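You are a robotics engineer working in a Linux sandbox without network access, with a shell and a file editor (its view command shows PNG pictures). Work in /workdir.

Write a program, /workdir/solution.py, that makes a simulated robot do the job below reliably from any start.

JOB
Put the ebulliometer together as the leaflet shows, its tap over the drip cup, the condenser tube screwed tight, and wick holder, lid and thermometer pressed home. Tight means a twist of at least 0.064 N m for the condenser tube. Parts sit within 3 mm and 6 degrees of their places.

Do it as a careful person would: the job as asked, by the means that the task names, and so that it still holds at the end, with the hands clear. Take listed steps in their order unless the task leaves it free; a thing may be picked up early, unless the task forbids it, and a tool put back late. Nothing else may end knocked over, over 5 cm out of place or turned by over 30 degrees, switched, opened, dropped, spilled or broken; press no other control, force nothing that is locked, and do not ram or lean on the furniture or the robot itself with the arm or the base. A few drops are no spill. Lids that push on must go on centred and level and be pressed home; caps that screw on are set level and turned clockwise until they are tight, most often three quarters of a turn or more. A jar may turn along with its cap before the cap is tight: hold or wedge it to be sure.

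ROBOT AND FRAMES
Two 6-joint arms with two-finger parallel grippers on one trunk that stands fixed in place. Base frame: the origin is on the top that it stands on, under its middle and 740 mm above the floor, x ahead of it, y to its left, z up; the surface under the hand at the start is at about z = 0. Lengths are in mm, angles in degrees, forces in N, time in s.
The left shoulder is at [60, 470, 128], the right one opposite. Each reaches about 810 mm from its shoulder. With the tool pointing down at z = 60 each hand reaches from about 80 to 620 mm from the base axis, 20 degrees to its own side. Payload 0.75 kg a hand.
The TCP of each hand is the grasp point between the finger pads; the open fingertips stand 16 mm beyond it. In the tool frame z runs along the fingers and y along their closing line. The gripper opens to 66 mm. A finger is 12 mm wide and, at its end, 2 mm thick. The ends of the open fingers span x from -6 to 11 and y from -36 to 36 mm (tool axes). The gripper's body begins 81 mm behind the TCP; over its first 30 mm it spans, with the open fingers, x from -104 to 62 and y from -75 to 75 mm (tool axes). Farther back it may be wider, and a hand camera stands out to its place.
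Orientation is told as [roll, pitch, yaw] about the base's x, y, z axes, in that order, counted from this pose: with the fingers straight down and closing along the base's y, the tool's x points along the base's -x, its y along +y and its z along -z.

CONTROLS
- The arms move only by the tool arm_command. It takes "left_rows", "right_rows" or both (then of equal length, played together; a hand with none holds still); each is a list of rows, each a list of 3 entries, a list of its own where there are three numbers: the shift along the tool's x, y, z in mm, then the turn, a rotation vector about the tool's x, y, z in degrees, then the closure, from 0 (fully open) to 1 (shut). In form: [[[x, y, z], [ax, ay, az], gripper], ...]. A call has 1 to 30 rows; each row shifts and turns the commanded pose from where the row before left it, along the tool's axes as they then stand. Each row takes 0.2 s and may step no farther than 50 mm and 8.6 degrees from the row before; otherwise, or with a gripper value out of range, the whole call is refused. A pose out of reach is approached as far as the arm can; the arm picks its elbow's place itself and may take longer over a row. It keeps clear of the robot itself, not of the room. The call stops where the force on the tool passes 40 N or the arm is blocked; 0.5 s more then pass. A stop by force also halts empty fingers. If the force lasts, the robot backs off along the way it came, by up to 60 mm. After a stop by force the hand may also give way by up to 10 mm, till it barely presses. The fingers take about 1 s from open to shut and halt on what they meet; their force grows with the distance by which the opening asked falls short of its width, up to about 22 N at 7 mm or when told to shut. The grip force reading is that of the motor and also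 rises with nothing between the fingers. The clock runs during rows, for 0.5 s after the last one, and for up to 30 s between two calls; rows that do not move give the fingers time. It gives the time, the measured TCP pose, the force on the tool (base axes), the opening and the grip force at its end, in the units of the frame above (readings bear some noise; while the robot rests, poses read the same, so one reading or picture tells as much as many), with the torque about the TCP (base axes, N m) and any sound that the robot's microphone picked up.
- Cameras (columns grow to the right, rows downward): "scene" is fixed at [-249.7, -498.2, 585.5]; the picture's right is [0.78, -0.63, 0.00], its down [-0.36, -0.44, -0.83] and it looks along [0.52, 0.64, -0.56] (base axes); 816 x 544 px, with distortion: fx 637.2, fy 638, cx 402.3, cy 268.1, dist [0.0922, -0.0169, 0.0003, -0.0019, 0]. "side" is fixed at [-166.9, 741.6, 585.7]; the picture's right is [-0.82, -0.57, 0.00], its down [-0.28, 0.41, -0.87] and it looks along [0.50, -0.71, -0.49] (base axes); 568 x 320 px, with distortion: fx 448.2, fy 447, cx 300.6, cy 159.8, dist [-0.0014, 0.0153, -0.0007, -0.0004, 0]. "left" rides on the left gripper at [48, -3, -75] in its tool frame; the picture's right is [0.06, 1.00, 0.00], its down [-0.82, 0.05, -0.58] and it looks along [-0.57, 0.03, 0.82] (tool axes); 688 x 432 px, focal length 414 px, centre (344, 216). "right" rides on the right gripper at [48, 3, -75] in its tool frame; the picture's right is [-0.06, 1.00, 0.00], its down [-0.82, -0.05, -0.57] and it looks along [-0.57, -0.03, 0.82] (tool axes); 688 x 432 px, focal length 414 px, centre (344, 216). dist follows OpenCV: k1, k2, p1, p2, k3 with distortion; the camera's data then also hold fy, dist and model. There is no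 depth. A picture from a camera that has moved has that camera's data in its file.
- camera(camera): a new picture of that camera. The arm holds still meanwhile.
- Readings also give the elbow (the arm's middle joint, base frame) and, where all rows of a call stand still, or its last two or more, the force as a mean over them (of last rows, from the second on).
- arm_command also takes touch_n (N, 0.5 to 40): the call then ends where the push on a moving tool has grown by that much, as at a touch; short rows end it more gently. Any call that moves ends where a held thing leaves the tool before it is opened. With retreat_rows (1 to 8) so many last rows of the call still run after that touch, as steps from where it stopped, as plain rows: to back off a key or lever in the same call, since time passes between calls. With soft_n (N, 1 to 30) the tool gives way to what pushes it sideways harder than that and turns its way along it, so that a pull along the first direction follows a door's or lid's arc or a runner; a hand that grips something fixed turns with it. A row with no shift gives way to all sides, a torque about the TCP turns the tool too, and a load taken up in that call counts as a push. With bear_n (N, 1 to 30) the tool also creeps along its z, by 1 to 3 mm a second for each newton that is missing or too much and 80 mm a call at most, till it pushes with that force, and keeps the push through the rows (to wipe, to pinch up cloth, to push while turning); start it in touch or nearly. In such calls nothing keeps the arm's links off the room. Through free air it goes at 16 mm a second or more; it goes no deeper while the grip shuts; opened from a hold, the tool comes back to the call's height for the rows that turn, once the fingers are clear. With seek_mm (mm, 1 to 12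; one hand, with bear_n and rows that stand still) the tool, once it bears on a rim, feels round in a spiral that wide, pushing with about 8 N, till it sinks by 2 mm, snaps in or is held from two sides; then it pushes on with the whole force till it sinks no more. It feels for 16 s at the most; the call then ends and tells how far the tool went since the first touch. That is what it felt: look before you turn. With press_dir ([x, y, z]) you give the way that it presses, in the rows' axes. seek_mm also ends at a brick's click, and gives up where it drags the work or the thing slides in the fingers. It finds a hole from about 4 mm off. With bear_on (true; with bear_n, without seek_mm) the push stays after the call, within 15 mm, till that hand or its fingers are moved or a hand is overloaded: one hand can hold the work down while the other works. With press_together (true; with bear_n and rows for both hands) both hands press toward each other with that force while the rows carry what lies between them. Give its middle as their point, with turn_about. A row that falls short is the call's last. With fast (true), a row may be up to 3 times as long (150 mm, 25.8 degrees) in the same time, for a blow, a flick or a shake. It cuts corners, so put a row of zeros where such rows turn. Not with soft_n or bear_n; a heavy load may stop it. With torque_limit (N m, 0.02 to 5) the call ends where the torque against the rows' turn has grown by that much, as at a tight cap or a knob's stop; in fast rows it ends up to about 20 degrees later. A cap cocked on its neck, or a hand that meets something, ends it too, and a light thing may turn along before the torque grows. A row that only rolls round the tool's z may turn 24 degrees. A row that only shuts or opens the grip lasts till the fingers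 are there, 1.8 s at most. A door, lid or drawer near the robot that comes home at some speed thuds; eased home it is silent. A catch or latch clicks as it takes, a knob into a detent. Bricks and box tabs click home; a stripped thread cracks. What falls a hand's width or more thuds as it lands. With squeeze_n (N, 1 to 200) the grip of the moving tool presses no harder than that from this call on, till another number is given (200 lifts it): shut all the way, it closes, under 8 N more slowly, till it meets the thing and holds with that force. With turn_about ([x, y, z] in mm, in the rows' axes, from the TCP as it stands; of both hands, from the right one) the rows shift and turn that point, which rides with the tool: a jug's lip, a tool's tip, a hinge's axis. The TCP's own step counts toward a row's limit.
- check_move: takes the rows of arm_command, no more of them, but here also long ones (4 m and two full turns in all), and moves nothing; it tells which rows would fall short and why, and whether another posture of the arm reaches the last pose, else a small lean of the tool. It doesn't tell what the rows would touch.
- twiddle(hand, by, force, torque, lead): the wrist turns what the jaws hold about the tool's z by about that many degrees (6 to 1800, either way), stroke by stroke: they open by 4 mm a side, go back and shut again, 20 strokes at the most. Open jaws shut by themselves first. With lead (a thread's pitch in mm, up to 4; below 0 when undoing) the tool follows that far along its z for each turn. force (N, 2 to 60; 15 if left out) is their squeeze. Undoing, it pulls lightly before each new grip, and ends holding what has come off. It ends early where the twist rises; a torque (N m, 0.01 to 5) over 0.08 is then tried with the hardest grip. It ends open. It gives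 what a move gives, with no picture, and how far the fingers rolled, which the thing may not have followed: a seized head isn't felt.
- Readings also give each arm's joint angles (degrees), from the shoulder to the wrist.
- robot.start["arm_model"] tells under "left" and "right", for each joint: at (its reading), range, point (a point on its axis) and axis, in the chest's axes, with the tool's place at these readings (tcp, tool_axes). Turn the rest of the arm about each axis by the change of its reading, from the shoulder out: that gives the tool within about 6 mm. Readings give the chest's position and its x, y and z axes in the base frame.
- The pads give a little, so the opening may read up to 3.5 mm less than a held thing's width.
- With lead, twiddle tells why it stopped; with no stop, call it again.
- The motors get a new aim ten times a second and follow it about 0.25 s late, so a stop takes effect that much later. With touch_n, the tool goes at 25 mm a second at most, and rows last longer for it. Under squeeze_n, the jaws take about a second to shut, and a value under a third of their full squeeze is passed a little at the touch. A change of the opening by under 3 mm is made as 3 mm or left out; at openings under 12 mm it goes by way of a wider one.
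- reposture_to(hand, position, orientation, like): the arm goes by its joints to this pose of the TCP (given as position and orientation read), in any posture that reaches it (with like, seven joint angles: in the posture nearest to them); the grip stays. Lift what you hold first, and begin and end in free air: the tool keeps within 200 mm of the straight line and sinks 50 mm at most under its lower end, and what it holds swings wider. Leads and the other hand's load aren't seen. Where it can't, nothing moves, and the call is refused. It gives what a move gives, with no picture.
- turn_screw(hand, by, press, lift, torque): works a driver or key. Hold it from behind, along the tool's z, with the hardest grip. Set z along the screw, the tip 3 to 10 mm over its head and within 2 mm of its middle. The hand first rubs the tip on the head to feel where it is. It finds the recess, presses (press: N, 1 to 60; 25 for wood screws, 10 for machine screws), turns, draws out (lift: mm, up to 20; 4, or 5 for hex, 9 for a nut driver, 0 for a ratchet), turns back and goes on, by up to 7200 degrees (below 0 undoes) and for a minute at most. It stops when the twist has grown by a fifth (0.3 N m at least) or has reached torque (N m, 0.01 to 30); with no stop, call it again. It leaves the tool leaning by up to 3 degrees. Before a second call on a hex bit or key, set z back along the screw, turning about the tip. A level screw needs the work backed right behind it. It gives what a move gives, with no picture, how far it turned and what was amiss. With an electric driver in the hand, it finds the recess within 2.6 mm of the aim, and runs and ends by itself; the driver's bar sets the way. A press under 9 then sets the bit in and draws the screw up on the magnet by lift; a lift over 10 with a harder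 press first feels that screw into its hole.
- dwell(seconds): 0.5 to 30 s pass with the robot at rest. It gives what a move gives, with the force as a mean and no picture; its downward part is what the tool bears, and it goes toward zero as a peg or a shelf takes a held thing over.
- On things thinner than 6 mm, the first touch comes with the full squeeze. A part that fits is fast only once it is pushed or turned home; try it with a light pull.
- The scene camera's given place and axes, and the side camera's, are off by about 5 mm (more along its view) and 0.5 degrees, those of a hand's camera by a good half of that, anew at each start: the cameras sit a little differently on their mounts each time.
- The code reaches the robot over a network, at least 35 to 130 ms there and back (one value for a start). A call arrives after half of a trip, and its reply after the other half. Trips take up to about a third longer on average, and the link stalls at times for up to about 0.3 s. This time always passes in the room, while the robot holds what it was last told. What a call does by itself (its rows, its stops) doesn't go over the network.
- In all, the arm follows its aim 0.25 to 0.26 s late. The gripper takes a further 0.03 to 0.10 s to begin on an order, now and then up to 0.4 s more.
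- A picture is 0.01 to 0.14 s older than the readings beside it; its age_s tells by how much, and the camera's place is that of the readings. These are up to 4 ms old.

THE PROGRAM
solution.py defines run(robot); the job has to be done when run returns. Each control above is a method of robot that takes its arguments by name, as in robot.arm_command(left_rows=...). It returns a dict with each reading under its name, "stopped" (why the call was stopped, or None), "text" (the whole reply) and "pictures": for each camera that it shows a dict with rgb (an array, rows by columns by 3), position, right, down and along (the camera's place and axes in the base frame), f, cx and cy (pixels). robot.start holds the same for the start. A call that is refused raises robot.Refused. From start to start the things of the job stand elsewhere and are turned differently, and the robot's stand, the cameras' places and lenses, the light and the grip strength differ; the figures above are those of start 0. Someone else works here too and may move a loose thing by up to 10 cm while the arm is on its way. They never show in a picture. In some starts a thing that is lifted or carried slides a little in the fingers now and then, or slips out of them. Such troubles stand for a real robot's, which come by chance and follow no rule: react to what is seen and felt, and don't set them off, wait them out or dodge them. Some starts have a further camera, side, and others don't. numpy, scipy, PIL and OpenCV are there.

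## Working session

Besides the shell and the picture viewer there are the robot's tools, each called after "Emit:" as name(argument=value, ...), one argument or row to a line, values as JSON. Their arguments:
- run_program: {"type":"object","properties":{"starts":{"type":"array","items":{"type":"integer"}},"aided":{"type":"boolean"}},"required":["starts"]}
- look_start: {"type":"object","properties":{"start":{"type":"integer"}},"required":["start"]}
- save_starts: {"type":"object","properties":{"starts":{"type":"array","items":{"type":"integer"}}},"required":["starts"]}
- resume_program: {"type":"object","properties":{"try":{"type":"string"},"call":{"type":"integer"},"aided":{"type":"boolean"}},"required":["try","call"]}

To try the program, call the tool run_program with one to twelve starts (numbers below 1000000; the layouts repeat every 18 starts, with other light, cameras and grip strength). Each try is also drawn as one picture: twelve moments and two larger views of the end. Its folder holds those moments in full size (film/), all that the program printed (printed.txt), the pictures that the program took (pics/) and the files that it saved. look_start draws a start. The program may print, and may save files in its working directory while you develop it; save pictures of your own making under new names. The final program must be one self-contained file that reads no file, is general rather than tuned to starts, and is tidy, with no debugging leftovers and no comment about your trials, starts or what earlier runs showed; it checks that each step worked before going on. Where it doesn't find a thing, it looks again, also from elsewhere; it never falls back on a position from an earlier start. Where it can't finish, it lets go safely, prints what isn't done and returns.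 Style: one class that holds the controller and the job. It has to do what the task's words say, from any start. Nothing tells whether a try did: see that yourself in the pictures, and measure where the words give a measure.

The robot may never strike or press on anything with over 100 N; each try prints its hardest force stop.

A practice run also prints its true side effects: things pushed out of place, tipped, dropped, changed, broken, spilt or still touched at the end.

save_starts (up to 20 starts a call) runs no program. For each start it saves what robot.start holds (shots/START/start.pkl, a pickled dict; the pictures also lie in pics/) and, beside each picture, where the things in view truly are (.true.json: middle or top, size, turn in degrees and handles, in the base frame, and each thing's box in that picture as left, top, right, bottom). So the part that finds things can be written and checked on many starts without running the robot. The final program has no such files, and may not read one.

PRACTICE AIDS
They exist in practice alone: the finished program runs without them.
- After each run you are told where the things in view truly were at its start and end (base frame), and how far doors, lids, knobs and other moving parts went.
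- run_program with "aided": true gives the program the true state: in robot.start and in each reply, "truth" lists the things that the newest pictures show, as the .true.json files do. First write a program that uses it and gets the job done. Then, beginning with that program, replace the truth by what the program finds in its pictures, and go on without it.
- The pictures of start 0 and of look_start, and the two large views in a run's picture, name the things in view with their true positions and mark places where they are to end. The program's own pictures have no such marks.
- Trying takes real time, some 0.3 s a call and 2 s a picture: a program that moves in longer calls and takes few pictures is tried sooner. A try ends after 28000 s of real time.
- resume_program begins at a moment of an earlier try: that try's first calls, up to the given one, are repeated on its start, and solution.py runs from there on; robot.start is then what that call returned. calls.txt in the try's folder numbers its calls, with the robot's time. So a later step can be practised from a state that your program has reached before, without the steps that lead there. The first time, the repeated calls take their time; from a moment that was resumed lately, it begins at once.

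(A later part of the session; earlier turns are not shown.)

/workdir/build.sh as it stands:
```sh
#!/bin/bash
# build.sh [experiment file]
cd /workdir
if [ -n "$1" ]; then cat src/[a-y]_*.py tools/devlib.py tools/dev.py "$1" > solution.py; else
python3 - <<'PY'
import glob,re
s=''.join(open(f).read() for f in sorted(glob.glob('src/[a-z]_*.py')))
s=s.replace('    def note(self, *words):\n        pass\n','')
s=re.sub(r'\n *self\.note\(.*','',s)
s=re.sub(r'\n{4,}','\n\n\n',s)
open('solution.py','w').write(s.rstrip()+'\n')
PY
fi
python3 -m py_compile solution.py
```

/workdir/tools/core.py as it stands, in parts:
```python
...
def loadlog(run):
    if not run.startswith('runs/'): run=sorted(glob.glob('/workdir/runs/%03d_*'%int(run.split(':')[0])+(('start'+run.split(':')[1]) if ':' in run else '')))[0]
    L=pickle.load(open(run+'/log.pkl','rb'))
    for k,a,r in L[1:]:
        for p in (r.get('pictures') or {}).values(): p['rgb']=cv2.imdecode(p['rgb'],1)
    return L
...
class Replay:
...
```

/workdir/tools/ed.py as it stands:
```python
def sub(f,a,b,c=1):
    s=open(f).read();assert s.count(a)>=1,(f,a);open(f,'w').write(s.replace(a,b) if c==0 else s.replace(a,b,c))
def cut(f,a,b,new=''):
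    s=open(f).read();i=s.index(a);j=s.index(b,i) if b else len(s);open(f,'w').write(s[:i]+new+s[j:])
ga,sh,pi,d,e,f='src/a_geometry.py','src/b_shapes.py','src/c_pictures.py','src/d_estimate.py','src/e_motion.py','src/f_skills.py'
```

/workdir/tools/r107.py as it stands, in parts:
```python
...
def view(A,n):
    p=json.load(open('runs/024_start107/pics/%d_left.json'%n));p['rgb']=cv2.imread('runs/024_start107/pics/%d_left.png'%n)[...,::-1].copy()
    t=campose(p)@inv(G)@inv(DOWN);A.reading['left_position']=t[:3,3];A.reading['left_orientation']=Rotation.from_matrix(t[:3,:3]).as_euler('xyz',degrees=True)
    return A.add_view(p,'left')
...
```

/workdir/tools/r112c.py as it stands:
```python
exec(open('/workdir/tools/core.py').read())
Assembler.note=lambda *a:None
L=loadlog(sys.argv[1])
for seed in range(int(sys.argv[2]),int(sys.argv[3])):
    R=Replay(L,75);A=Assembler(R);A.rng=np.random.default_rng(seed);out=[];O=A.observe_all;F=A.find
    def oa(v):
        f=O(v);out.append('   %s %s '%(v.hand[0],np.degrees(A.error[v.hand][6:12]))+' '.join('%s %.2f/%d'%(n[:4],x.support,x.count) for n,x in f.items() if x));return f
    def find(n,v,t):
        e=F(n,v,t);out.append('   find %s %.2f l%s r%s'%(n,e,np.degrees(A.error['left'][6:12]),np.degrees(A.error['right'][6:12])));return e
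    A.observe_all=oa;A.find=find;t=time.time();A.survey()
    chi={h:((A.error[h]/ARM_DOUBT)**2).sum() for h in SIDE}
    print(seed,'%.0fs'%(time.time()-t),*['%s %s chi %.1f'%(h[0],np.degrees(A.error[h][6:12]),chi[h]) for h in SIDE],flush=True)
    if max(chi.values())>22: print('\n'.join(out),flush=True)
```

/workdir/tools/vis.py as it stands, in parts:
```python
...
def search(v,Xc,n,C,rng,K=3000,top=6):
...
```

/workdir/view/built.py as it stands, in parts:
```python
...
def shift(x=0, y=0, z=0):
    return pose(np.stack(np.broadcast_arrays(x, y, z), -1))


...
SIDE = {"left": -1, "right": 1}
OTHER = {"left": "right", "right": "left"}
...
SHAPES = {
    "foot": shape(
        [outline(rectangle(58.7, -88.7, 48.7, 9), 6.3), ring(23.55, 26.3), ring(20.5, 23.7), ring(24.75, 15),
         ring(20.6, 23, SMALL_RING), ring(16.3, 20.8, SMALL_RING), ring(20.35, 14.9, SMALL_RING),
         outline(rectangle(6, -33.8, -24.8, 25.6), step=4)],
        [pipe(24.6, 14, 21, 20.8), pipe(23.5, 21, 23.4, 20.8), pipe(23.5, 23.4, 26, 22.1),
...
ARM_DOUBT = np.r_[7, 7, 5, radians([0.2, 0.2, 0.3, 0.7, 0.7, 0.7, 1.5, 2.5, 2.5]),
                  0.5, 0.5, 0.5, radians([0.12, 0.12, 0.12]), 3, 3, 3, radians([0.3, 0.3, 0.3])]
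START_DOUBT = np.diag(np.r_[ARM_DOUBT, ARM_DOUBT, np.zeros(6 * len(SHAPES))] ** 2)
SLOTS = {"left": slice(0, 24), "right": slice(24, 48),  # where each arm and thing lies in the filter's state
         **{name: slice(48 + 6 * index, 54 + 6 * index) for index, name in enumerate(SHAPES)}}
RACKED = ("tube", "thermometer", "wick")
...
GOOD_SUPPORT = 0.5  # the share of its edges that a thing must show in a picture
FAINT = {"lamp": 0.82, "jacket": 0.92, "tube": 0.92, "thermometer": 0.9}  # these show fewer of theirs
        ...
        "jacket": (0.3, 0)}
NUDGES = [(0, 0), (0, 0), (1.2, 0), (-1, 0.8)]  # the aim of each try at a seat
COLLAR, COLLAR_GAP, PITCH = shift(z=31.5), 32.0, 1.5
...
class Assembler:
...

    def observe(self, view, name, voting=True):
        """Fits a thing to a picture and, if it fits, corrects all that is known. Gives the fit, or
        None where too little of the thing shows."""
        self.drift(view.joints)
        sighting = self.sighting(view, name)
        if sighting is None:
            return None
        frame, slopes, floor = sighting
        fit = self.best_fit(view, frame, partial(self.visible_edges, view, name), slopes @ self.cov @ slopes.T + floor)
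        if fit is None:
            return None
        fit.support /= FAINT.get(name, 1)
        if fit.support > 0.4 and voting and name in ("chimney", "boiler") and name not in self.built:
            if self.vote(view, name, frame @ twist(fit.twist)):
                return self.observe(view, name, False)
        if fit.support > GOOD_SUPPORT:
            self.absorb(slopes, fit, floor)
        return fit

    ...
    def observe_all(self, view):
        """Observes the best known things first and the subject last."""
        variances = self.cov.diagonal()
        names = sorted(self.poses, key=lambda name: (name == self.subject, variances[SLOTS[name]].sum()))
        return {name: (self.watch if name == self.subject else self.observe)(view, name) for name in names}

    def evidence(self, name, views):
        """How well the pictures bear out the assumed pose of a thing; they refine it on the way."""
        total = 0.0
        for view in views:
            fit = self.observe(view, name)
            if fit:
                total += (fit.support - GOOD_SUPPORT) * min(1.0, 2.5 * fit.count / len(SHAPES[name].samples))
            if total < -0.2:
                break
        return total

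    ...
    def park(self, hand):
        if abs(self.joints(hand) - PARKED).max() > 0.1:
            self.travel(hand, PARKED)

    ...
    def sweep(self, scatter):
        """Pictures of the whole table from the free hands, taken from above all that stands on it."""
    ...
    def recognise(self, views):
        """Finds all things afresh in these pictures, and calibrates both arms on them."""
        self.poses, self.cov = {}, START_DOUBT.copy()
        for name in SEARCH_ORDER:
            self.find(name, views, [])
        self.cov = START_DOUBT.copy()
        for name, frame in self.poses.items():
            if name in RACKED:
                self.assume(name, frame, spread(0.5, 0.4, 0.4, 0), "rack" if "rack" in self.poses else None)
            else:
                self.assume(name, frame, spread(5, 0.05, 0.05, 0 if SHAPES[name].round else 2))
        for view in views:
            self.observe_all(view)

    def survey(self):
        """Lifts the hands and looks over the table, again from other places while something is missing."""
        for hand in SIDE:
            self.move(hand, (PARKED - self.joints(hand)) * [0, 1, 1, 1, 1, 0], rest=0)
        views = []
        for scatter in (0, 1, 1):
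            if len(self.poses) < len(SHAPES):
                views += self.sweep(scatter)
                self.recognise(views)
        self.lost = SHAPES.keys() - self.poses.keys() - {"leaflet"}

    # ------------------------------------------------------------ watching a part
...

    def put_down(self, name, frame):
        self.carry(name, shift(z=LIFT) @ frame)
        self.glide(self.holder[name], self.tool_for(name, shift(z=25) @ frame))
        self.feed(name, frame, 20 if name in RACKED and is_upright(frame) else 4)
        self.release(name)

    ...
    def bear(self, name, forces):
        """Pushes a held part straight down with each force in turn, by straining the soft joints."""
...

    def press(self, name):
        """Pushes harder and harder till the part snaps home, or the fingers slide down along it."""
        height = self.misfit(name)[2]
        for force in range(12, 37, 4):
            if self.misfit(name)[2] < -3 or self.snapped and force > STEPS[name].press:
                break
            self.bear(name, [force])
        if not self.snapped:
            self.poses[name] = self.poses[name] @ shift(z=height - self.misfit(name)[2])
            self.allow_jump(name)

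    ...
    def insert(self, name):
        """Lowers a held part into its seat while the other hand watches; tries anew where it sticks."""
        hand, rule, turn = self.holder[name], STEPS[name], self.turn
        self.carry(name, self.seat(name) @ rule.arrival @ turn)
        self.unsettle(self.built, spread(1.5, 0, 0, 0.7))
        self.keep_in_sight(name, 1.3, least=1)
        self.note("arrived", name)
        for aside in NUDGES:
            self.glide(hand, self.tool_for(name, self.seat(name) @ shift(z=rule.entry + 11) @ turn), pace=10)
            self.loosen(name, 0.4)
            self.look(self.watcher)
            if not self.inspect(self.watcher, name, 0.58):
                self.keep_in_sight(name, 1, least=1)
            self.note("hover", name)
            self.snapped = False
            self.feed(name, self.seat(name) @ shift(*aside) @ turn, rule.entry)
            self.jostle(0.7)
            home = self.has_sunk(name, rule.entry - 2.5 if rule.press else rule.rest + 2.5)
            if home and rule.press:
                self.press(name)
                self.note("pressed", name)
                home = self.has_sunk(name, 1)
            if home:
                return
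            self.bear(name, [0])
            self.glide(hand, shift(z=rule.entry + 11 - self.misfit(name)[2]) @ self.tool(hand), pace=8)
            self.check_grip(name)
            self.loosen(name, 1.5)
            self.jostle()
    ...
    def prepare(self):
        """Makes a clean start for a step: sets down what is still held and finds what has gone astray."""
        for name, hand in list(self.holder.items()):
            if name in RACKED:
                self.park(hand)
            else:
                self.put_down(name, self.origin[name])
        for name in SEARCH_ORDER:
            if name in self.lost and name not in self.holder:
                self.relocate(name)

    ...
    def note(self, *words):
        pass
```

```bash
cd /workdir && cp -r src view/src_ctx8_start && python3 - <<'EOF'
exec(open('tools/ed.py').read())
sub(d,'''        if fit is None:
            return None
        fit.support /= FAINT''','''        if fit is None or fit.count < 60 and not self.is_calibrated(view.hand):
            return None
        fit.support /= FAINT''')
sub(d,'''    def observe(self, view, name, voting=True):''','''    def is_calibrated(self, hand):
        """Till the bend of its wrist is known, a sliver of a thing could fit anywhere in a hand's picture."""
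        return self.cov.diagonal()[SLOTS[hand]][10] < radians(1.5) ** 2

    def observe(self, view, name, voting=True):''')
sub(d,'''NUDGES = [(0, 0), (0, 0), (1.2, 0), (-1, 0.8)]  # the aim of each try at a seat''',
'''TRIES = [((0, 0), 28), ((0, 0), 36), ((1.2, 0), 32), ((-1, 0.8), 32)]  # at a seat: the aim and the hardest push''')
sub(f,'''    def put_down(self, name, frame):
''','''    def put_down(self, name, frame):
        self.park(OTHER[self.holder[name]])
''')
sub(f,'''    def press(self, name):''','''    def press(self, name, hardest):''')
sub(f,'''range(12, 37, 4)''','''range(12, hardest + 1, 4)''')
sub(f,'''        if not self.snapped:
            self.poses[name] = self.poses[name] @ shift(z=height''','''        if not self.snapped:
            self.bear(name, [6])
            self.poses[name] = self.poses[name] @ shift(z=height''')
sub(f,'for aside in NUDGES:','for aside, hardest in TRIES:')
sub(f,'self.press(name)\n','self.press(name, hardest)\n')
sub(f,'''        """Makes a clean start for a step: sets down what is still held and finds what has gone astray."""
        for name, hand in list(self.holder.items()):
            if name in RACKED:
''','''        """Makes a clean start for a step: sets down what is still held, unless it is too slender to stand,
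        and finds what has gone astray."""
        for name, hand in list(self.holder.items()):
            if name in ("tube", "thermometer"):
''')
EOF
./build.sh exp/rim.py; cat tools/core.py; nproc; (for s in 13 14 15 16; do python3 tools/r112c.py 29:112 $s $((s+1)) > /tmp/r112_$s.txt 2>&1 & done; wait; cat /tmp/r112_1[3456].txt | cut -c1-220 | head -20)
```

```text
import sys,pickle,time,glob;sys.path.insert(0,'/workdir/tools')
from truth import truth,NAMES
exec(compile(''.join(open(f).read() for f in sorted(glob.glob('/workdir/src/[a-y]_*.py'))),'/workdir/view/built.py','exec'))
open('/workdir/view/built.py','w').write(''.join(open(f).read() for f in sorted(glob.glob('/workdir/src/[a-y]_*.py'))))
np.set_printoptions(precision=2,suppress=True,linewidth=200)
exec(open('/workdir/tools/devlib.py').read())
def loadlog(run):
    if not run.startswith('runs/'): run=sorted(glob.glob('/workdir/runs/%03d_*'%int(run.split(':')[0])+(('start'+run.split(':')[1]) if ':' in run else '')))[0]
    L=pickle.load(open(run+'/log.pkl','rb'))
    for k,a,r in L[1:]:
        for p in (r.get('pictures') or {}).values(): p['rgb']=cv2.imdecode(p['rgb'],1)
    return L
class End(BaseException): pass
class Replay:
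    Refused=type('Refused',(Exception,),{})
    def __init__(s,L,stop=None): s.L=L;s.start=L[0][2];s.i=0;s.stop=stop or len(L)-1;s.truth={}
    def __getattr__(s,k):
        def call(**a):
            if s.i>=s.stop: raise End
            s.i+=1;kk,aa,r=s.L[s.i]
            if kk!=k: print('DIVERGED at',s.i,k,kk);raise End
            for t in r.get('truth') or []:
                if t['name'] in TN: s.truth[TN[t['name']]]=t
            return r
        return call
def survey_views(L,n=18):
    A=Assembler(SimpleNamespace(start=L[0][2]));V=[];T={}
    for k,a,r in L[1:]:
        if k=='camera':
            V.append(A.add_view(r['pictures'][a['camera']],a['camera']));T.update({TN[t['name']]:tpose(t) for t in r.get('truth') or [] if t['name'] in TN})
            if len(V)==n: break
        elif 'left_position' in r: A.reading=r
    return A,V,T
2
13 213s l [ 0.31 -0.17 -0.09 -1.45  1.48  0.3 ] chi 9.4 r [ 0.26  0.57 -0.25  0.05 -0.47  0.28] chi 5.6
14 210s l [ 0.29 -0.16 -0.07 -1.44  1.45  0.29] chi 9.2 r [ 0.25  0.59 -0.26  0.05 -0.48  0.28] chi 6.3
15 211s l [ 0.33 -0.16 -0.11 -1.45  1.49  0.31] chi 9.2 r [ 0.25  0.56 -0.25  0.04 -0.47  0.3 ] chi 5.2
16 210s l [ 0.28 -0.14 -0.15 -1.43  1.52  0.32] chi 9.4 r [ 0.28  0.57 -0.3   0.05 -0.43  0.28] chi 5.8
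```

```bash
cd /workdir && python3 - <<'EOF'
exec(open('tools/ed.py').read())
sub(e,'''        """Finds all things afresh in these pictures, and calibrates both arms on them."""
        self.poses, self.cov = {}, START_DOUBT.copy()
''','''        """Finds all things afresh in these pictures, and calibrates both arms on them.
        Tells if the pictures of each hand bear out the result."""
        self.poses, self.cov = {}, START_DOUBT.copy()
        for error in self.error.values():
            error[:18] = 0
''')
sub(e,'''        for view in views:
            self.observe_all(view)

''','''        supports = {hand: [] for hand in SIDE}
        for view in views:
            supports[view.hand] += [fit.support for fit in self.observe_all(view).values() if fit]
        self.note("supports", "", [np.median(values or [0]) for values in supports.values()])
        return all(np.median(values or [0]) > GOOD_SUPPORT for values in supports.values())

''')
sub(e,'''        """Lifts the hands and looks over the table, again from other places while something is missing."""''','''        """Lifts the hands and looks over the table, again from other places while something is amiss."""''')
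sub(e,'''            if len(self.poses) < len(SHAPES):
                views += self.sweep(scatter)
                self.recognise(views)
''','''            views += self.sweep(scatter)
            if self.recognise(views) and len(self.poses) == len(SHAPES):
                break
''')
EOF
cat > tools/medians.py <<'EOF'
exec(open('/workdir/tools/core.py').read())
Assembler.note=lambda s,*a:print(a,end=' ')
for run in sys.argv[1:]:
    L=loadlog(run)
    R=Replay(L,75);A=Assembler(R);t=time.time()
    try: A.survey()
    except End: print('END',end=' ')
    print(run,'%.0fs'%(time.time()-t),len(A.poses),*['%.1f'%((A.error[h]/ARM_DOUBT)**2).sum() for h in SIDE],flush=True)
EOF
export OMP_NUM_THREADS=1 OPENBLAS_NUM_THREADS=1; (python3 tools/medians.py 29:112 29:113 29:114 29:115 > /tmp/m1.txt 2>&1 & python3 tools/medians.py 29:116 29:117 29:122 29:125 > /tmp/m2.txt 2>&1; wait); cat /tmp/m1.txt /tmp/m2.txt; ls runs | cut -c1-3 | uniq -c | tail -12
```

```text
('supports', '', [np.float64(0.8151012373837121), np.float64(0.8552549709953501)]) 29:112 74s 12 8.5 5.8
('supports', '', [np.float64(0.8255587639403358), np.float64(0.8488347418353019)]) 29:113 115s 12 7.8 11.0
('supports', '', [np.float64(0.8113509304846265), np.float64(0.8024558361523129)]) 29:114 93s 12 9.9 8.2
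('supports', '', [np.float64(0.84989318530763), np.float64(0.8615932254098294)]) 29:115 111s 12 16.2 10.1
('supports', '', [np.float64(0.8401294524407859), np.float64(0.8652564424635503)]) 29:116 113s 12 16.6 9.7
('supports', '', [np.float64(0.8507365357777655), np.float64(0.7976981449750875)]) 29:117 117s 12 19.7 5.8
('supports', '', [np.float64(0.8242182173993694), np.float64(0.8251182810832867)]) 29:122 110s 12 7.5 21.7
('supports', '', [np.float64(0.8651881760489193), np.float64(0.8476635215660385)]) 29:125 85s 12 9.1 5.2
     12 018
      8 019
     10 020
     12 021
     12 022
     12 023
     12 024
      4 025
      1 026
      1 027
      1 028
      8 029
```

```bash
cd /workdir && ./build.sh exp/rim.py
```

```text
(no output)
```

Emit:
run_program(
  starts=[112,113,114,116],
  aided=true,
)

```text
start 112: the program ran to its end; ended at 951 s after 655 calls; force stops 0; side effects: none; picture: runs/030_start112/film.png
truly, at the start (base frame, mm): ebulliometer foot middle [298.0, 221.0, 13.0], turned -21.0 degrees; spirit lamp middle [286.0, 70.0, 17.0], turned -8.0 degrees; slotted chimney middle [107.0, 147.0, 38.0], turned 40.0 degrees; copper boiler middle [305.0, 504.0, 47.0], turned 62.0 degrees; cooling jacket middle [48.0, 229.0, 31.0], turned -158.0 degrees; drip cup middle [323.0, 589.0, 19.0], turned -8.0 degrees; wick holder middle [305.0, -87.0, 38.0], turned -80.0 degrees; condenser tube middle [317.0, -151.0, 74.0], turned -80.0 degrees; jacket lid middle [494.0, -184.0, 7.0], turned -27.0 degrees; thermometer middle [328.0, -215.0, 105.0], turned -80.0 degrees; thermometer holder middle [317.0, -151.0, 17.0], turned -80.0 degrees; ebulliometer leaflet middle [532.0, 300.0, 133.0], turned -88.0 degrees
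truly, at the end (base frame, mm): ebulliometer foot middle [298.0, 221.0, 13.0], turned -21.0 degrees; spirit lamp middle [307.0, 238.0, 32.0], turned -28.0 degrees; slotted chimney middle [307.0, 239.0, 53.0], turned -24.0 degrees; copper boiler middle [300.0, 222.0, 119.0], turned -22.0 degrees; cooling jacket middle [295.0, 242.0, 204.0], turned -34.0 degrees; drip cup middle [284.0, 181.0, 34.0], turned 110.0 degrees; wick holder middle [307.0, 238.0, 53.0], turned -156.0 degrees; condenser tube middle [294.0, 243.0, 199.0], turned -127.0 degrees; jacket lid middle [295.0, 242.0, 234.0], turned -46.0 degrees; thermometer middle [324.0, 230.0, 236.0], turned -110.0 degrees; ebulliometer leaflet middle [532.0, 300.0, 133.0], turned -88.0 degrees
forced: jumps chimney lid thermometer rim lid
The ebulliometer is assembled.

start 113: the program ran to its end; ended at 861 s after 556 calls; force stops 0; side effects: eb lid is still touched; picture: runs/030_start113/film.png
truly, at the start (base frame, mm): ebulliometer foot middle [201.0, 195.0, 13.0], turned -144.0 degrees; spirit lamp middle [162.0, -1.0, 17.0], turned -122.0 degrees; slotted chimney middle [382.0, 187.0, 38.0], turned -94.0 degrees; copper boiler middle [366.0, 303.0, 47.0], turned -90.0 degrees; cooling jacket middle [386.0, 43.0, 31.0], turned 161.0 degrees; drip cup middle [279.0, 340.0, 19.0], turned 14.0 degrees; wick holder middle [355.0, -49.0, 38.0], turned -108.0 degrees; condenser tube middle [335.0, -110.0, 74.0], turned -108.0 degrees; jacket lid middle [159.0, -236.0, 7.0], turned 103.0 degrees; thermometer middle [315.0, -172.0, 105.0], turned -108.0 degrees; thermometer holder middle [335.0, -110.0, 17.0], turned -108.0 degrees; ebulliometer leaflet middle [598.0, 204.0,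 133.0], turned -92.0 degrees
truly, at the end (base frame, mm): ebulliometer foot middle [201.0, 195.0, 13.0], turned -144.0 degrees; spirit lamp middle [212.0, 177.0, 32.0], turned 35.0 degrees; slotted chimney middle [213.0, 177.0, 53.0], turned -146.0 degrees; copper boiler middle [202.0, 192.0, 119.0], turned -145.0 degrees; cooling jacket middle [223.0, 186.0, 204.0], turned -137.0 degrees; drip cup middle [175.0, 228.0, 34.0], turned 7.0 degrees; condenser tube middle [223.0, 186.0, 199.0], turned -130.0 degrees; jacket lid middle [281.0, 468.0, 368.0], turned 169.0 degrees; thermometer middle [315.0, -172.0, 105.0], turned -108.0 degrees
forced: jumps cup thermometer wick lamp rim lid
Trying again: the left hand is not placed for the next move.
Trying again: the place is out of the left arm's reach.
Trying again: the place is out of the left arm's reach.
Trying again: the place is out of the left arm's reach.
Trying again: the place is out of the left arm's reach.
Trying again: the place is out of the left arm's reach.
Trying again: the place is out of the left arm's reach.
Trying again: the place is out of the left arm's reach.
Trying again: the place is out of the left arm's reach.
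Trying again: the place is out of the left arm's reach.
Not done: fitting the lid, fitting the thermometer, setting the tap over the cup.

start 114: the program ran to its end; ended at 920 s after 646 calls; force stops 0; side effects: none; picture: runs/030_start114/film.png
truly, at the start (base frame, mm): ebulliometer foot middle [295.0, 37.0, 13.0], turned -137.0 degrees; spirit lamp middle [423.0, 199.0, 17.0], turned 101.0 degrees; slotted chimney middle [246.0, 241.0, 38.0], turned -15.0 degrees; copper boiler middle [255.0, 372.0, 47.0], turned 102.0 degrees; cooling jacket middle [81.0, -23.0, 31.0], turned -88.0 degrees; drip cup middle [136.0, 275.0, 19.0], turned -112.0 degrees; wick holder middle [280.0, -117.0, 38.0], turned -104.0 degrees; condenser tube middle [264.0, -180.0, 74.0], turned -104.0 degrees; jacket lid middle [461.0, -220.0, 7.0], turned 84.0 degrees; thermometer middle [248.0, -243.0, 105.0], turned -104.0 degrees; thermometer holder middle [264.0, -180.0, 17.0], turned -104.0 degrees; ebulliometer leaflet middle [619.0, 125.0, 133.0], turned -82.0 degrees
truly, at the end (base frame, mm): ebulliometer foot middle [295.0, 37.0, 13.0], turned -137.0 degrees; spirit lamp middle [277.0, -118.0, 51.0], turned 27.0 degrees; slotted chimney middle [246.0, 241.0, 38.0], turned -15.0 degrees; copper boiler middle [255.0, 372.0, 47.0], turned 102.0 degrees; cooling jacket middle [81.0, -23.0, 31.0], turned -88.0 degrees; drip cup middle [267.0, 66.0, 34.0], turned -157.0 degrees; wick holder middle [275.0, -116.0, 78.0], turned -85.0 degrees; condenser tube middle [264.0, -181.0, 74.0], turned -104.0 degrees; jacket lid middle [461.0, -220.0, 7.0], turned 84.0 degrees; thermometer middle [248.0, -244.0, 105.0], turned -104.0 degrees
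forced: jumps cup boiler thermometer chimney rim wick
Trying again: the left arm was stopped: stopped in row 1 (left hand): the held thing left the tool; the commanded pose is now the measured one.
Trying again: the lamp does not show where it was.
Trying again: the fingers do not hold the lamp.
Trying again: the wick or its seat does not show.
Trying again: the wick or its seat does not show.
Trying again: the wick or its seat does not show.
Trying again: the wick or its seat does not show.
Trying again: the wick or its seat does not show.
Not done: fitting the wick, fitting the chimney, fitting the boiler, fitting the tube, screwing the tube tight, fitting the jacket, fitting the lid, fitting the thermometer, setting the tap over the cup.

start 116: the program ran to its end; ended at 700 s after 527 calls; force stops 0; side effects: none; picture: runs/030_start116/film.png
truly, at the start (base frame, mm): ebulliometer foot middle [208.0, -5.0, 13.0], turned -133.0 degrees; spirit lamp middle [394.0, 98.0, 17.0], turned 54.0 degrees; slotted chimney middle [83.0, 255.0, 38.0], turned -33.0 degrees; copper boiler middle [372.0, 250.0, 47.0], turned -84.0 degrees; cooling jacket middle [38.0, -261.0, 31.0], turned 50.0 degrees; drip cup middle [230.0, 344.0, 19.0], turned -46.0 degrees; wick holder middle [357.0, -116.0, 38.0], turned -71.0 degrees; condenser tube middle [379.0, -177.0, 74.0], turned -71.0 degrees; jacket lid middle [261.0, -240.0, 7.0], turned 69.0 degrees; thermometer middle [401.0, -238.0, 105.0], turned -71.0 degrees; thermometer holder middle [379.0, -177.0, 17.0], turned -71.0 degrees; ebulliometer leaflet middle [572.0, 0.0, 133.0], turned -83.0 degrees
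truly, at the end (base frame, mm): ebulliometer foot middle [208.0, -5.0, 13.0], turned -133.0 degrees; spirit lamp middle [349.0, -109.0, 51.0], turned -170.0 degrees; slotted chimney middle [83.0, 255.0, 38.0], turned -33.0 degrees; copper boiler middle [372.0, 250.0, 47.0], turned -84.0 degrees; cooling jacket middle [38.0, -261.0, 31.0], turned 50.0 degrees; drip cup middle [178.0, 23.0, 34.0], turned -146.0 degrees; wick holder middle [345.0, -110.0, 78.0], turned -91.0 degrees; condenser tube middle [380.0, -177.0, 74.0], turned -71.0 degrees; jacket lid middle [261.0, -240.0, 7.0], turned 69.0 degrees; thermometer middle [401.0, -239.0, 105.0], turned -71.0 degrees
forced: jumps thermometer lamp lid rim wick
Trying again: the wick or its seat does not show.
Trying again: the wick or its seat does not show.
Trying again: the wick or its seat does not show.
Trying again: the wick or its seat does not show.
Trying again: the wick or its seat does not show.
Not done: fitting the wick, fitting the chimney, fitting the boiler, fitting the tube, screwing the tube tight, fitting the jacket, fitting the lid, fitting the thermometer, setting the tap over the cup.
```

```bash
cd /workdir && cat tools/notes.py; python3 tools/notes.py 30:116 wick 0 60 | cut -c1-170
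```

```text
import re,sys,glob
a=sys.argv[1].split(':');d=sorted(glob.glob('/workdir/runs/%03d_*'%int(a[0])+('start'+a[1] if len(a)>1 else '')))[0]
keep=sys.argv[2].split(',') if len(sys.argv)>2 else [];lo,hi=(int(x) for x in (sys.argv[3:5] or (0,9999)))
for l in open(d+'/notes.txt'):
    if not l.strip() or not lo<=int(l.split()[0][1:])<=hi: continue
    if ' view ' in l:
        w=[a+' '+b for a,b in re.findall(r'(\w+) (\d\.\d\d/\d+)',l) if a in keep or 'all' in keep]
        if w: print(' '.join(l.split()[:3]+w))
    elif 'nofeed' not in keep or not(' feed ' in l or ' bear ' in l): print(l.rstrip())
#0 survey foot 4 rack 3 leaf 3 boil 6 chim 7 lid 3 cup 6 jack 4 lamp 4 tube 3 ther 3 wick 2
#52 CHECKPOINT ['foot']
#52 255s plan lamp left lean -15 price 1.0 way [  0.   0. -55.]
```

```bash
cd /workdir && python3 tools/notes.py 30:114 wick 0 50 | cut -c1-170;  python3 tools/notes.py 30:113 lid 0 50 | cut -c1-170
```

```text
#0 survey foot 3 rack 3 leaf 4 boil 3 chim 3 lid 4 cup 2 jack 3 lamp 3 tube 3 ther 3 wick 3
#0 survey foot 4 rack 5 leaf 4 boil 4 chim 4 lid 5 cup 3 jack 4 lamp 4 tube 5 ther 5 wick 4
```

```bash
cd /workdir && python3 tools/notes.py 30:116 wick,lamp 110 215 | cut -c1-170 | head -120
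```

```text
#110 view r lamp 0.89/138
#112 view r lamp 0.79/135
#114 view r lamp 0.77/135
#114 359s released lamp w[-0.5 -2.   0.7] a[-0.2 -0.4  0. ] sd 0.85 T[-0.6 -1.4  0.3] tilt 0 yaw 112
#114 CHECKPOINT ['foot', 'lamp']
#114 359s plan cup left lean -15 price 1.9 way [  0.   0. -55.]
#129 view r lamp 0.92/161
#129 382s arrived cup w[-1.8 -1.3 48.8] a[ 0.5 -0.4  0. ] sd 0.81 T[-1.3 -0.6 48.3] tilt 0 yaw -12 F[1.  0.3 0.9] gap 30.7
#131 view r lamp 0.89/161
#134 view r lamp 0.87/88
#137 view r lamp 0.87/134
#140 view r lamp 0.87/158
#140 402s hover cup w[ 1.7  0.2 18.4] a[0.4 0.3 0. ] sd 0.57 T[ 1.7  0.4 18.3] tilt 0 yaw -12 F[-1.2  3.8  0.6] gap 30.7
#141 403s feed cup w[ 0.6  0.7 16.8] a[-0.   0.3  0. ] sd 0.57 x 1.3  F[-0.9  3.7  0.9] gap 30.7
#142 404s feed cup w[ 0.6 -1.3 15.3] a[0.3 0.  0. ] sd 0.57 x 2.9  F[0.1 0.4 1.7] gap 30.7
#143 405s feed cup w[-0.7 -1.  12.5] a[ 0.2 -0.2  0. ] sd 0.57 x 3.1  F[-0.1  0.4  2.7] gap 30.7
#144 406s feed cup w[-0.7  0.4  8.1] a[-0.2  0.   0. ] sd 0.57 x 1.6  F[-0.2  3.5  1.6] gap 30.7
#145 406s feed cup w[-0.8 -0.2  5.4] a[-0.1 -0.2  0. ] sd 0.57 x 1.9  F[ 0.  -1.2  1.7] gap 30.7
#146 407s feed cup w[ 0.5 -0.2  2.8] a[-0.2 -0.1  0. ] sd 0.57 x 2.3  F[-0.1 -0.1  3.1] gap 30.7
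#147 408s feed cup w[0.7 0.2 0.7] a[-0.2 -0.1  0. ] sd 0.57 x 3.2  F[-0.1 -1.6  4. ] gap 30.7
#148 409s feed cup w[ 1.  -0.7  0.3] a[ 0.2 -0.1  0. ] sd 0.57 x 5.9  F[-1.2  1.9  7.6] gap 30.4
#149 411s bear cup w[ 0.7 -0.7 -0.4] a[ 0.3 -0.1  0. ] sd 0.57 x 8.0  F[-0.5  3.3  6.2] gap 30.4
#150 view r lamp 0.96/159
#150 412s fed cup w[1.  0.2 0.2] a[-0.   1.1  0. ] sd 1.12 T[ 0.7 -0.6  0.3] tilt 0 yaw -12 F[-0.5  3.3  6.2] gap 30.4
#151 414s bear cup w[1.  0.4 0.2] a[-0.   1.1  0. ] sd 1.12 x 2.0  F[ 0.4 -3.3  6.6] gap 30.4
#152 415s bear cup w[1.2 0.3 0.5] a[-0.1  1.2  0. ] sd 1.12 x 0.0  F[-0.7  5.3 -0.4] gap 30.4
#156 view r lamp 0.91/158
#160 view r lamp 0.94/136
#160 425s released cup w[ 1.5 -0.4  0.4] a[0.5 0.6 0. ] sd 0.73 T[ 0.7 -0.6  0.3] tilt 0 yaw -13
#160 CHECKPOINT ['foot', 'lamp', 'cup']
#160 425s plan wick right lean -30 price 2.2 way [  0.   0. -55.]
#163 view r wick 0.77/90
#168 view r wick 0.79/86
#174 view r wick 0.81/74
#176 view l lamp 0.84/162 wick 0.66/97
#176 447s arrived wick w[ 3.2  4.7 54.5] a[-0.9 -2.   0. ] sd 1.11 T[ 3.  4. 54.] tilt 2 yaw 84 F[-0.3  0.4  2.9] gap 17.4
#178 view l lamp 0.80/160 wick 0.66/99
#181 view l lamp 0.96/142 wick 0.68/64
#183 view l lamp 0.88/135 wick 0.56/63
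#185 view l lamp 0.88/135 wick 0.57/60
#187 view l lamp 0.91/140 wick 0.67/53
#187 464s hover wick w[-0.3 -0.4 21.3] a[-0.2  0.4  0. ] sd 0.92 T[ 0.  0. 22.] tilt 0 yaw 84 F[-0.4 -1.   1.8] gap 17.4
#187 464s RIM wick w[-0.3 -0.4 21.3] a[-0.2  0.4  0. ] sd 0.92 T[ 0.  0. 22.] tilt 0 yaw 84 F[-0.4 -1.   1.8] gap 17.4
#188 465s feed wick w[ 1.3  3.3 17.1] a[-0.1  0.4  0. ] sd 0.94 x 0.0  F[-3.  -6.3 -0.3] gap 17.4
#189 466s feed wick w[ 3.4  6.6 14.2] a[-0.1  0.4  0. ] sd 0.99 x 0.1  F[-3.9 -6.9  0.3] gap 17.4
#190 466s feed wick w[ 5.5 10.3 14.1] a[ 0.2 -0.9  0. ] sd 1.09 x 3.0  F[0.9 2.1 1.7] gap 17.4
#191 467s feed wick w[ 4.2  7.7 10.7] a[ 0.1 -0.4  0. ] sd 1.02 x 2.6  F[3.8 4.9 1.7] gap 17.4
#192 468s feed wick w[ 4.1  7.7 10.6] a[ 0.2 -0.5  0. ] sd 1.02 x 5.6  F[3.1 4.8 9.5] gap 17.4
#193 469s bear wick w[ 4.1  7.4 10.7] a[ 0.3 -0.5  0. ] sd 1.01 x 8.0  F[-1.7 -1.5  3. ] gap 17.4
#194 view l lamp 0.90/113 wick 0.65/51
#194 470s fed wick w[ 4.2  7.3 10.6] a[-0.2 -0.1  0. ] sd 1.25 T[ 4.  7. 11.] tilt 1 yaw 84 F[-1.7 -1.5  3. ] gap 17.4
#194 470s LIE wick w[ 4.2  7.3 10.6] a[-0.2 -0.1  0. ] sd 1.25 T[ 4.  7. 11.] tilt 1 yaw 84 0.0 F[-1.7 -1.5  3. ] gap 17.4
#195 471s bear wick w[ 4.3  7.3 10.6] a[-0.2 -0.1  0. ] sd 1.25 x 12.0  F[-0.5 -0.3 10. ] gap 17.4
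#196 472s bear wick w[ 4.4  7.5 10.3] a[-0.3 -0.2  0. ] sd 1.26 x 16.0  F[ 3.   4.2 17.1] gap 17.4
#197 473s bear wick w[ 4.5  7.5 10.1] a[-0.2 -0.2  0. ] sd 1.26 x 20.0  F[-0.8  0.9 17.2] gap 17.4
#198 474s bear wick w[4.3 7.1 7.6] a[-0.3  0.2  0. ] sd 1.25 x 24.0  F[ 0.4  1.1 20. ] gap 17.4
#199 476s bear wick w[4.6 6.1 2.7] a[-0.6  0.6  0. ] sd 1.24 x 28.0  F[ 1.4  4.  21. ] gap 17.4
#200 477s bear wick w[4.6 6.4 2.7] a[-0.2  0.7  0. ] sd 1.24 x 6.0  F[-0.7 -1.3  8.5] gap 17.4
#200 477s pressed wick w[ 4.7  6.5 10.6] a[-0.2  0.7  0. ] sd 5.47 T[ 4.  7. 11.] tilt 1 yaw 84 F[-0.7 -1.3  8.5] gap 17.4
#201 477s jump wick w[ 3.1  6.8 10.3] a[0.4 2.8 0. ] sd 6.05 T[ 4.  7. 11.] tilt 1 yaw 84 F[-0.7 -1.3  8.5] gap 17.4
#201 view l lamp 0.87/88 wick 0.74/23
#203 view l lamp 0.75/95 wick 0.56/67
#206 view l lamp 0.85/111 wick 0.64/98
#206 486s fed wick w[ 4.1  8.  10.9] a[ 0.7 -0.2  0. ] sd 1.53 T[ 4.  7. 11.] tilt 1 yaw 84 F[ 0.1 -1.7  9. ] gap 17.4
#207 487s bear wick w[ 4.2  8.  10.9] a[ 0.6 -0.3  0. ] sd 1.53 x 0.0  F[ 0.4 -0.1  3.3] gap 17.4
#210 view l lamp 0.88/134 wick 0.57/96
#213 view l lamp 1.00/144 wick 0.65/64
#215 view l lamp 0.96/136 wick 0.60/40
```

```bash
cd /workdir && python3 tools/notes.py 30:116 wick,lamp 216 300 | cut -c1-150 | head -70
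```

```text
#217 view l lamp 0.89/141 wick 0.60/42
#219 view l lamp 0.91/151 wick 0.54/60
#221 view l lamp 0.94/151 wick 0.62/61
#223 view l lamp 0.95/150 wick 0.65/61
#225 view l lamp 0.86/154 wick 0.55/73
#227 view l lamp 0.82/154 wick 0.60/87
#227 518s hover wick w[ 0.6  0.6 26.8] a[-0.6 -0.1  0. ] sd 1.36 T[ 1.  0. 27.] tilt 0 yaw 84 F[ 2.4  3.5 -1.5] gap 17.4
#228 518s feed wick w[ 1.3  0.9 26.1] a[-0.2 -0.2  0. ] sd 1.36 x 2.3  F[ 3.   4.9 -0.2] gap 17.4
#229 519s feed wick w[ 0.7 -0.4 23.5] a[-0.1 -0.   0. ] sd 1.36 x 2.7  F[3.  3.2 1.1] gap 17.4
#230 520s feed wick w[ 0.4 -0.1 20.1] a[0.1 0.1 0. ] sd 1.35 x 2.3  F[-0.5  1.   2. ] gap 17.4
#231 520s feed wick w[ 0.3 -0.1 17.2] a[0.1 0.1 0. ] sd 1.35 x 2.4  F[0.5 1.4 2.7] gap 17.4
#232 521s feed wick w[ 0.1  0.9 14.6] a[0.1 0.1 0. ] sd 1.35 x 2.8  F[0.3 2.1 3.4] gap 17.4
#233 522s feed wick w[-0.7 -0.4 10.5] a[0.1 0.1 0. ] sd 1.35 x 1.7  F[0.1 1.5 2.2] gap 17.4
#234 522s feed wick w[-0.5  0.3  8.8] a[ 0.1 -0.2  0. ] sd 1.35 x 3.0  F[-0.9 -0.8  3.8] gap 17.4
#235 523s feed wick w[-0.1  0.4  8.1] a[ 0.1 -0.3  0. ] sd 1.35 x 5.3  F[-1.2 -0.2  6.4] gap 17.4
#236 524s bear wick w[-0.1  0.8  7.1] a[ 0.  -0.4  0. ] sd 1.35 x 8.0  F[1.2 0.7 7.6] gap 17.4
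#237 view l lamp 0.80/109 wick 0.63/81
#237 525s fed wick w[-0.1  0.1  6.9] a[-1.   0.2  0. ] sd 1.65 T[0. 0. 7.] tilt 1 yaw 82 F[1.2 0.7 7.6] gap 17.4
#238 526s bear wick w[-0.2  0.2  5.9] a[-0.9  0.2  0. ] sd 1.65 x 12.0  F[ 0.6  1.2 11. ] gap 17.4
#239 528s bear wick w[-0.1  0.2  5.7] a[-1.   0.2  0. ] sd 1.65 x 16.0  F[-1.2 -3.3 15.3] gap 17.4
#240 529s bear wick w[-0.1  0.2  5.5] a[-1.1  0.1  0. ] sd 1.65 x 20.0  F[ 3.1  4.7 20.5] gap 17.7
#241 530s bear wick w[-0.   0.1  5.5] a[-1.1 -0.   0. ] sd 1.65 x 24.0  F[-1.2 -1.5 20.3] gap 17.7
#242 532s bear wick w[ 1.3 -1.7  4.4] a[-1.7  0.4  0. ] sd 1.65 x 28.0  F[-0.5 -0.9 25.6] gap 17.7
#243 533s bear wick w[ 1.4 -2.1  4.1] a[-1.7  0.4  0. ] sd 1.65 x 32.0  F[-0.2 -0.1 31.1] gap 17.7
#244 534s bear wick w[ 1.7 -4.8 -2.4] a[-2.   0.9  0. ] sd 1.67 x 36.0  F[ 4.6  8.9 19.7] gap 18.5
#245 535s bear wick w[ 2.6 -5.  -4.4] a[-1.5  1.3  0. ] sd 1.67 x 6.0  F[-1.6 -3.4 16.9] gap 17.7
#245 535s pressed wick w[ 2.5 -4.6  6.9] a[-1.5  1.3  0. ] sd 5.39 T[ 1. -3.  3.] tilt 13 yaw 82 F[-1.6 -3.4 16.9] gap 17.7
#246 view l lamp 0.76/116 wick 0.62/93
#248 view l lamp 0.85/92 wick 0.56/51
#248 540s fed wick w[0.3 0.3 6.1] a[ 9.3 -7.5  0. ] sd 1.60 T[ 2. -3.  3.] tilt 13 yaw 81 F[-1.6 -3.1 15. ] gap 17.7
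#249 542s bear wick w[0.3 0.4 6.2] a[ 9.3 -7.5  0. ] sd 1.60 x 0.0  F[-1.5 -1.9  2.4] gap 17.7
#252 view l lamp 0.16/135 wick 0.47/49
#254 view l lamp 0.13/134 wick 0.42/47
#256 view l lamp 0.17/144 wick 0.54/93
#259 view l lamp 0.41/152 wick 0.73/111
#261 view l lamp 0.44/154 wick 0.66/104
#263 view l lamp 0.44/153 wick 0.65/103
#265 view l lamp 0.40/152 wick 0.70/102
#267 view l lamp 0.44/153 wick 0.71/109
#269 view l lamp 0.46/154 wick 0.69/105
#270 view l lamp 0.47/154 wick 0.69/105
#270 573s TROUBLE  the wick or its seat does not show
#274 view r wick 0.68/79
#276 586s feed wick w[133.  -89.8  23.5] a[-1.  -1.3  0. ] sd 7.93 x 2.7  F[-10.5  -5.7  24.6] gap 16.6
#277 587s feed wick w[133.1 -90.1  23.4] a[-1.  -1.2  0. ] sd 7.94 x 5.6  F[-10.5  -3.5  26.3] gap 16.6
#278 588s feed wick w[133.4 -90.2  23.4] a[-1.  -1.1  0. ] sd 7.96 x 8.6  F[-11.4  -3.2  26.5] gap 16.6
#279 589s feed wick w[133.6 -90.4  23.3] a[-0.9 -0.9  0. ] sd 7.97 x 11.5  F[-10.6   2.2  30.3] gap 16.6
#280 590s feed wick w[133.9 -90.2  23.3] a[-0.8 -0.9  0. ] sd 7.98 x 14.5  F[-10.6   0.8  29.8] gap 16.6
#281 591s bear wick w[134.1 -90.3  23.2] a[-0.8 -0.8  0. ] sd 7.99 x 2.0  F[-1.6  1.7 12.8] gap 16.6
#282 592s bear wick w[134.3 -90.4  23.3] a[-0.8 -0.8  0. ] sd 8.00 x 0.0  F[-3.5 -2.7  0.6] gap 16.6
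#285 595s plan wick right lean -15 price 0.8 way [  0.   0. -55.]
#287 view r wick 0.71/98
#292 view r wick 0.78/105
#299 view r lamp 0.13/105 wick 0.83/67
```

```bash
cd /workdir && grep -n " lid \|TROUBLE" runs/030_start113/notes.txt | grep -v " view " | cut -d: -f2- | cut -c1-150 | tail -32; python3 - <<'EOF'
import glob,re,collections
H=collections.defaultdict(list)
for fn in sorted(glob.glob('/workdir/runs/02[0-3]_*/notes.txt')):
    L=[l for l in open(fn) if re.search(r' (bear|pressed) (wick|lid|thermometer) ',l)]
    for i,l in enumerate(L):
        if ' pressed ' in l:
            n=l.split()[3];zs=[]
            for k in range(i-1,-1,-1):
                if ' bear '+n not in L[k]: break
                z=float(re.search(r'w\[([^\]]*)\]',L[k]).group(1).split()[2]);x=float(re.search(r' x ([\d.]+)',L[k]).group(1))
                if x<=8: break
                zs.append((x,z))
            zs=zs[::-1]
            if zs: H[n].append(zs[0][1])
import numpy as np
for n,v in H.items(): print(n,len(v),np.percentile(v,[0,10,50,90,100]))
EOF
```

```text
#0 survey foot 4 rack 5 leaf 4 boil 4 chim 4 lid 5 cup 3 jack 4 lamp 4 tube 5 ther 5 wick 4
#508 867s plan lid left lean -45 price 8.3 way [  0.   0. -55.]
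#525 888s arrived lid w[-0.9  1.9 58.9] a[0.2 0.2 0. ] sd 1.27 T[-1.   1.  58.7] tilt 1 yaw -145 F[ 3.1 -0.6  1.9] gap 42.1
#536 902s hover lid w[-0.6 -1.  25.4] a[-0.3  0.   0. ] sd 0.86 T[ 0.  -1.  24.7] tilt 0 yaw -145 F[ 1.1 -1.7  0.6] gap 42.1
#536 902s RIM lid w[-0.6 -1.  25.4] a[-0.3  0.   0. ] sd 0.86 T[ 0.  -1.  24.7] tilt 0 yaw -145 F[ 1.1 -1.7  0.6] gap 42.1
#537 903s feed lid w[ 6.5  5.4 19.8] a[0.5 0.  0. ] sd 0.93 x 0.0  F[-1.2 -0.2  0.5] gap 42.1
#538 904s feed lid w[ 4.4  5.6 18.9] a[-0.3 -0.1  0. ] sd 0.91 x 2.1  F[ 4.9 -2.4  1.6] gap 42.1
#539 905s feed lid w[ 4.5  4.7 15.9] a[ 0. -0.  0.] sd 0.90 x 2.1  F[0.3 0.8 3.7] gap 42.1
#540 906s feed lid w[ 4.6  3.9 15.8] a[-0.3  0.6  0. ] sd 0.89 x 5.0  F[0.9 0.7 7.5] gap 42.1
#541 907s bear lid w[ 4.9  4.  15.7] a[-0.4  0.8  0. ] sd 0.90 x 8.0  F[-2.6  1.1  6.7] gap 42.1
#542 908s fed lid w[ 4.5  4.6 15.6] a[-0.6  0.8  0. ] sd 1.38 T[ 4.   5.  15.7] tilt 1 yaw -145 F[-2.6  1.1  6.7] gap 42.1
#542 908s LIE lid w[ 4.5  4.6 15.6] a[-0.6  0.8  0. ] sd 1.38 T[ 4.   5.  15.7] tilt 1 yaw -145 0.0 F[-2.6  1.1  6.7] gap 42.1
#543 910s bear lid w[ 3.8  5.2 15.6] a[-0.4  0.9  0. ] sd 1.38 x 12.0  F[-0.7  0.9 11.4] gap 42.1
#544 912s bear lid w[ 3.7  5.4 15.1] a[-0.2  1.   0. ] sd 1.38 x 16.0  F[ 1.8 -2.3 15.5] gap 42.1
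#545 913s bear lid w[ 3.4  5.5 14.3] a[0. 1. 0.] sd 1.38 x 20.0  F[ 0.4  0.2 17.6] gap 42.1
#546 915s bear lid w[ 2.4  6.6 10.5] a[0.8 0.9 0. ] sd 1.39 x 24.0  F[ 0.8 -0.2 20.5] gap 42.0
#547 917s bear lid w[1.4 7.  8.8] a[1.4 0.9 0. ] sd 1.39 x 28.0  F[-1.4 -0.4 25.3] gap 41.7
#548 918s bear lid w[0.3 5.5 9. ] a[1.5 1.3 0. ] sd 1.37 x 6.0  F[0.8 0.3 6.8] gap 41.7
#548 918s pressed lid w[ 0.5  5.6 15.6] a[1.5 1.3 0. ] sd 5.33 T[1.  5.  1.7] tilt 32 yaw -151 F[0.8 0.3 6.8] gap 41.7
#551 925s fed lid w[ 0.1  1.4 13.5] a[-11.8  26.7   0. ] sd 1.15 T[1.  5.  1.7] tilt 32 yaw -151 F[-0.5 -0.2  6.3] gap 41.7
#552 927s bear lid w[-0.1  0.5 13.6] a[-11.7  27.    0. ] sd 1.15 x 0.0  F[-2.   1.1  1.3] gap 41.7
#553 929s TROUBLE  the left hand is not placed for the next move
#554 933s TROUBLE  the place is out of the left arm's reach
#554 933s TROUBLE  the place is out of the left arm's reach
#554 933s TROUBLE  the place is out of the left arm's reach
#554 933s TROUBLE  the place is out of the left arm's reach
#554 933s TROUBLE  the place is out of the left arm's reach
#554 933s TROUBLE  the place is out of the left arm's reach
#554 933s TROUBLE  the place is out of the left arm's reach
#554 933s TROUBLE  the place is out of the left arm's reach
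#554 933s TROUBLE  the place is out of the left arm's reach
wick 39 [-1.2  -0.7  -0.2   4.02  5.7 ]
lid 35 [-0.4  0.1  0.9  1.2  1.5]
thermometer 35 [3.8  3.94 5.1  6.64 8.3 ]
```

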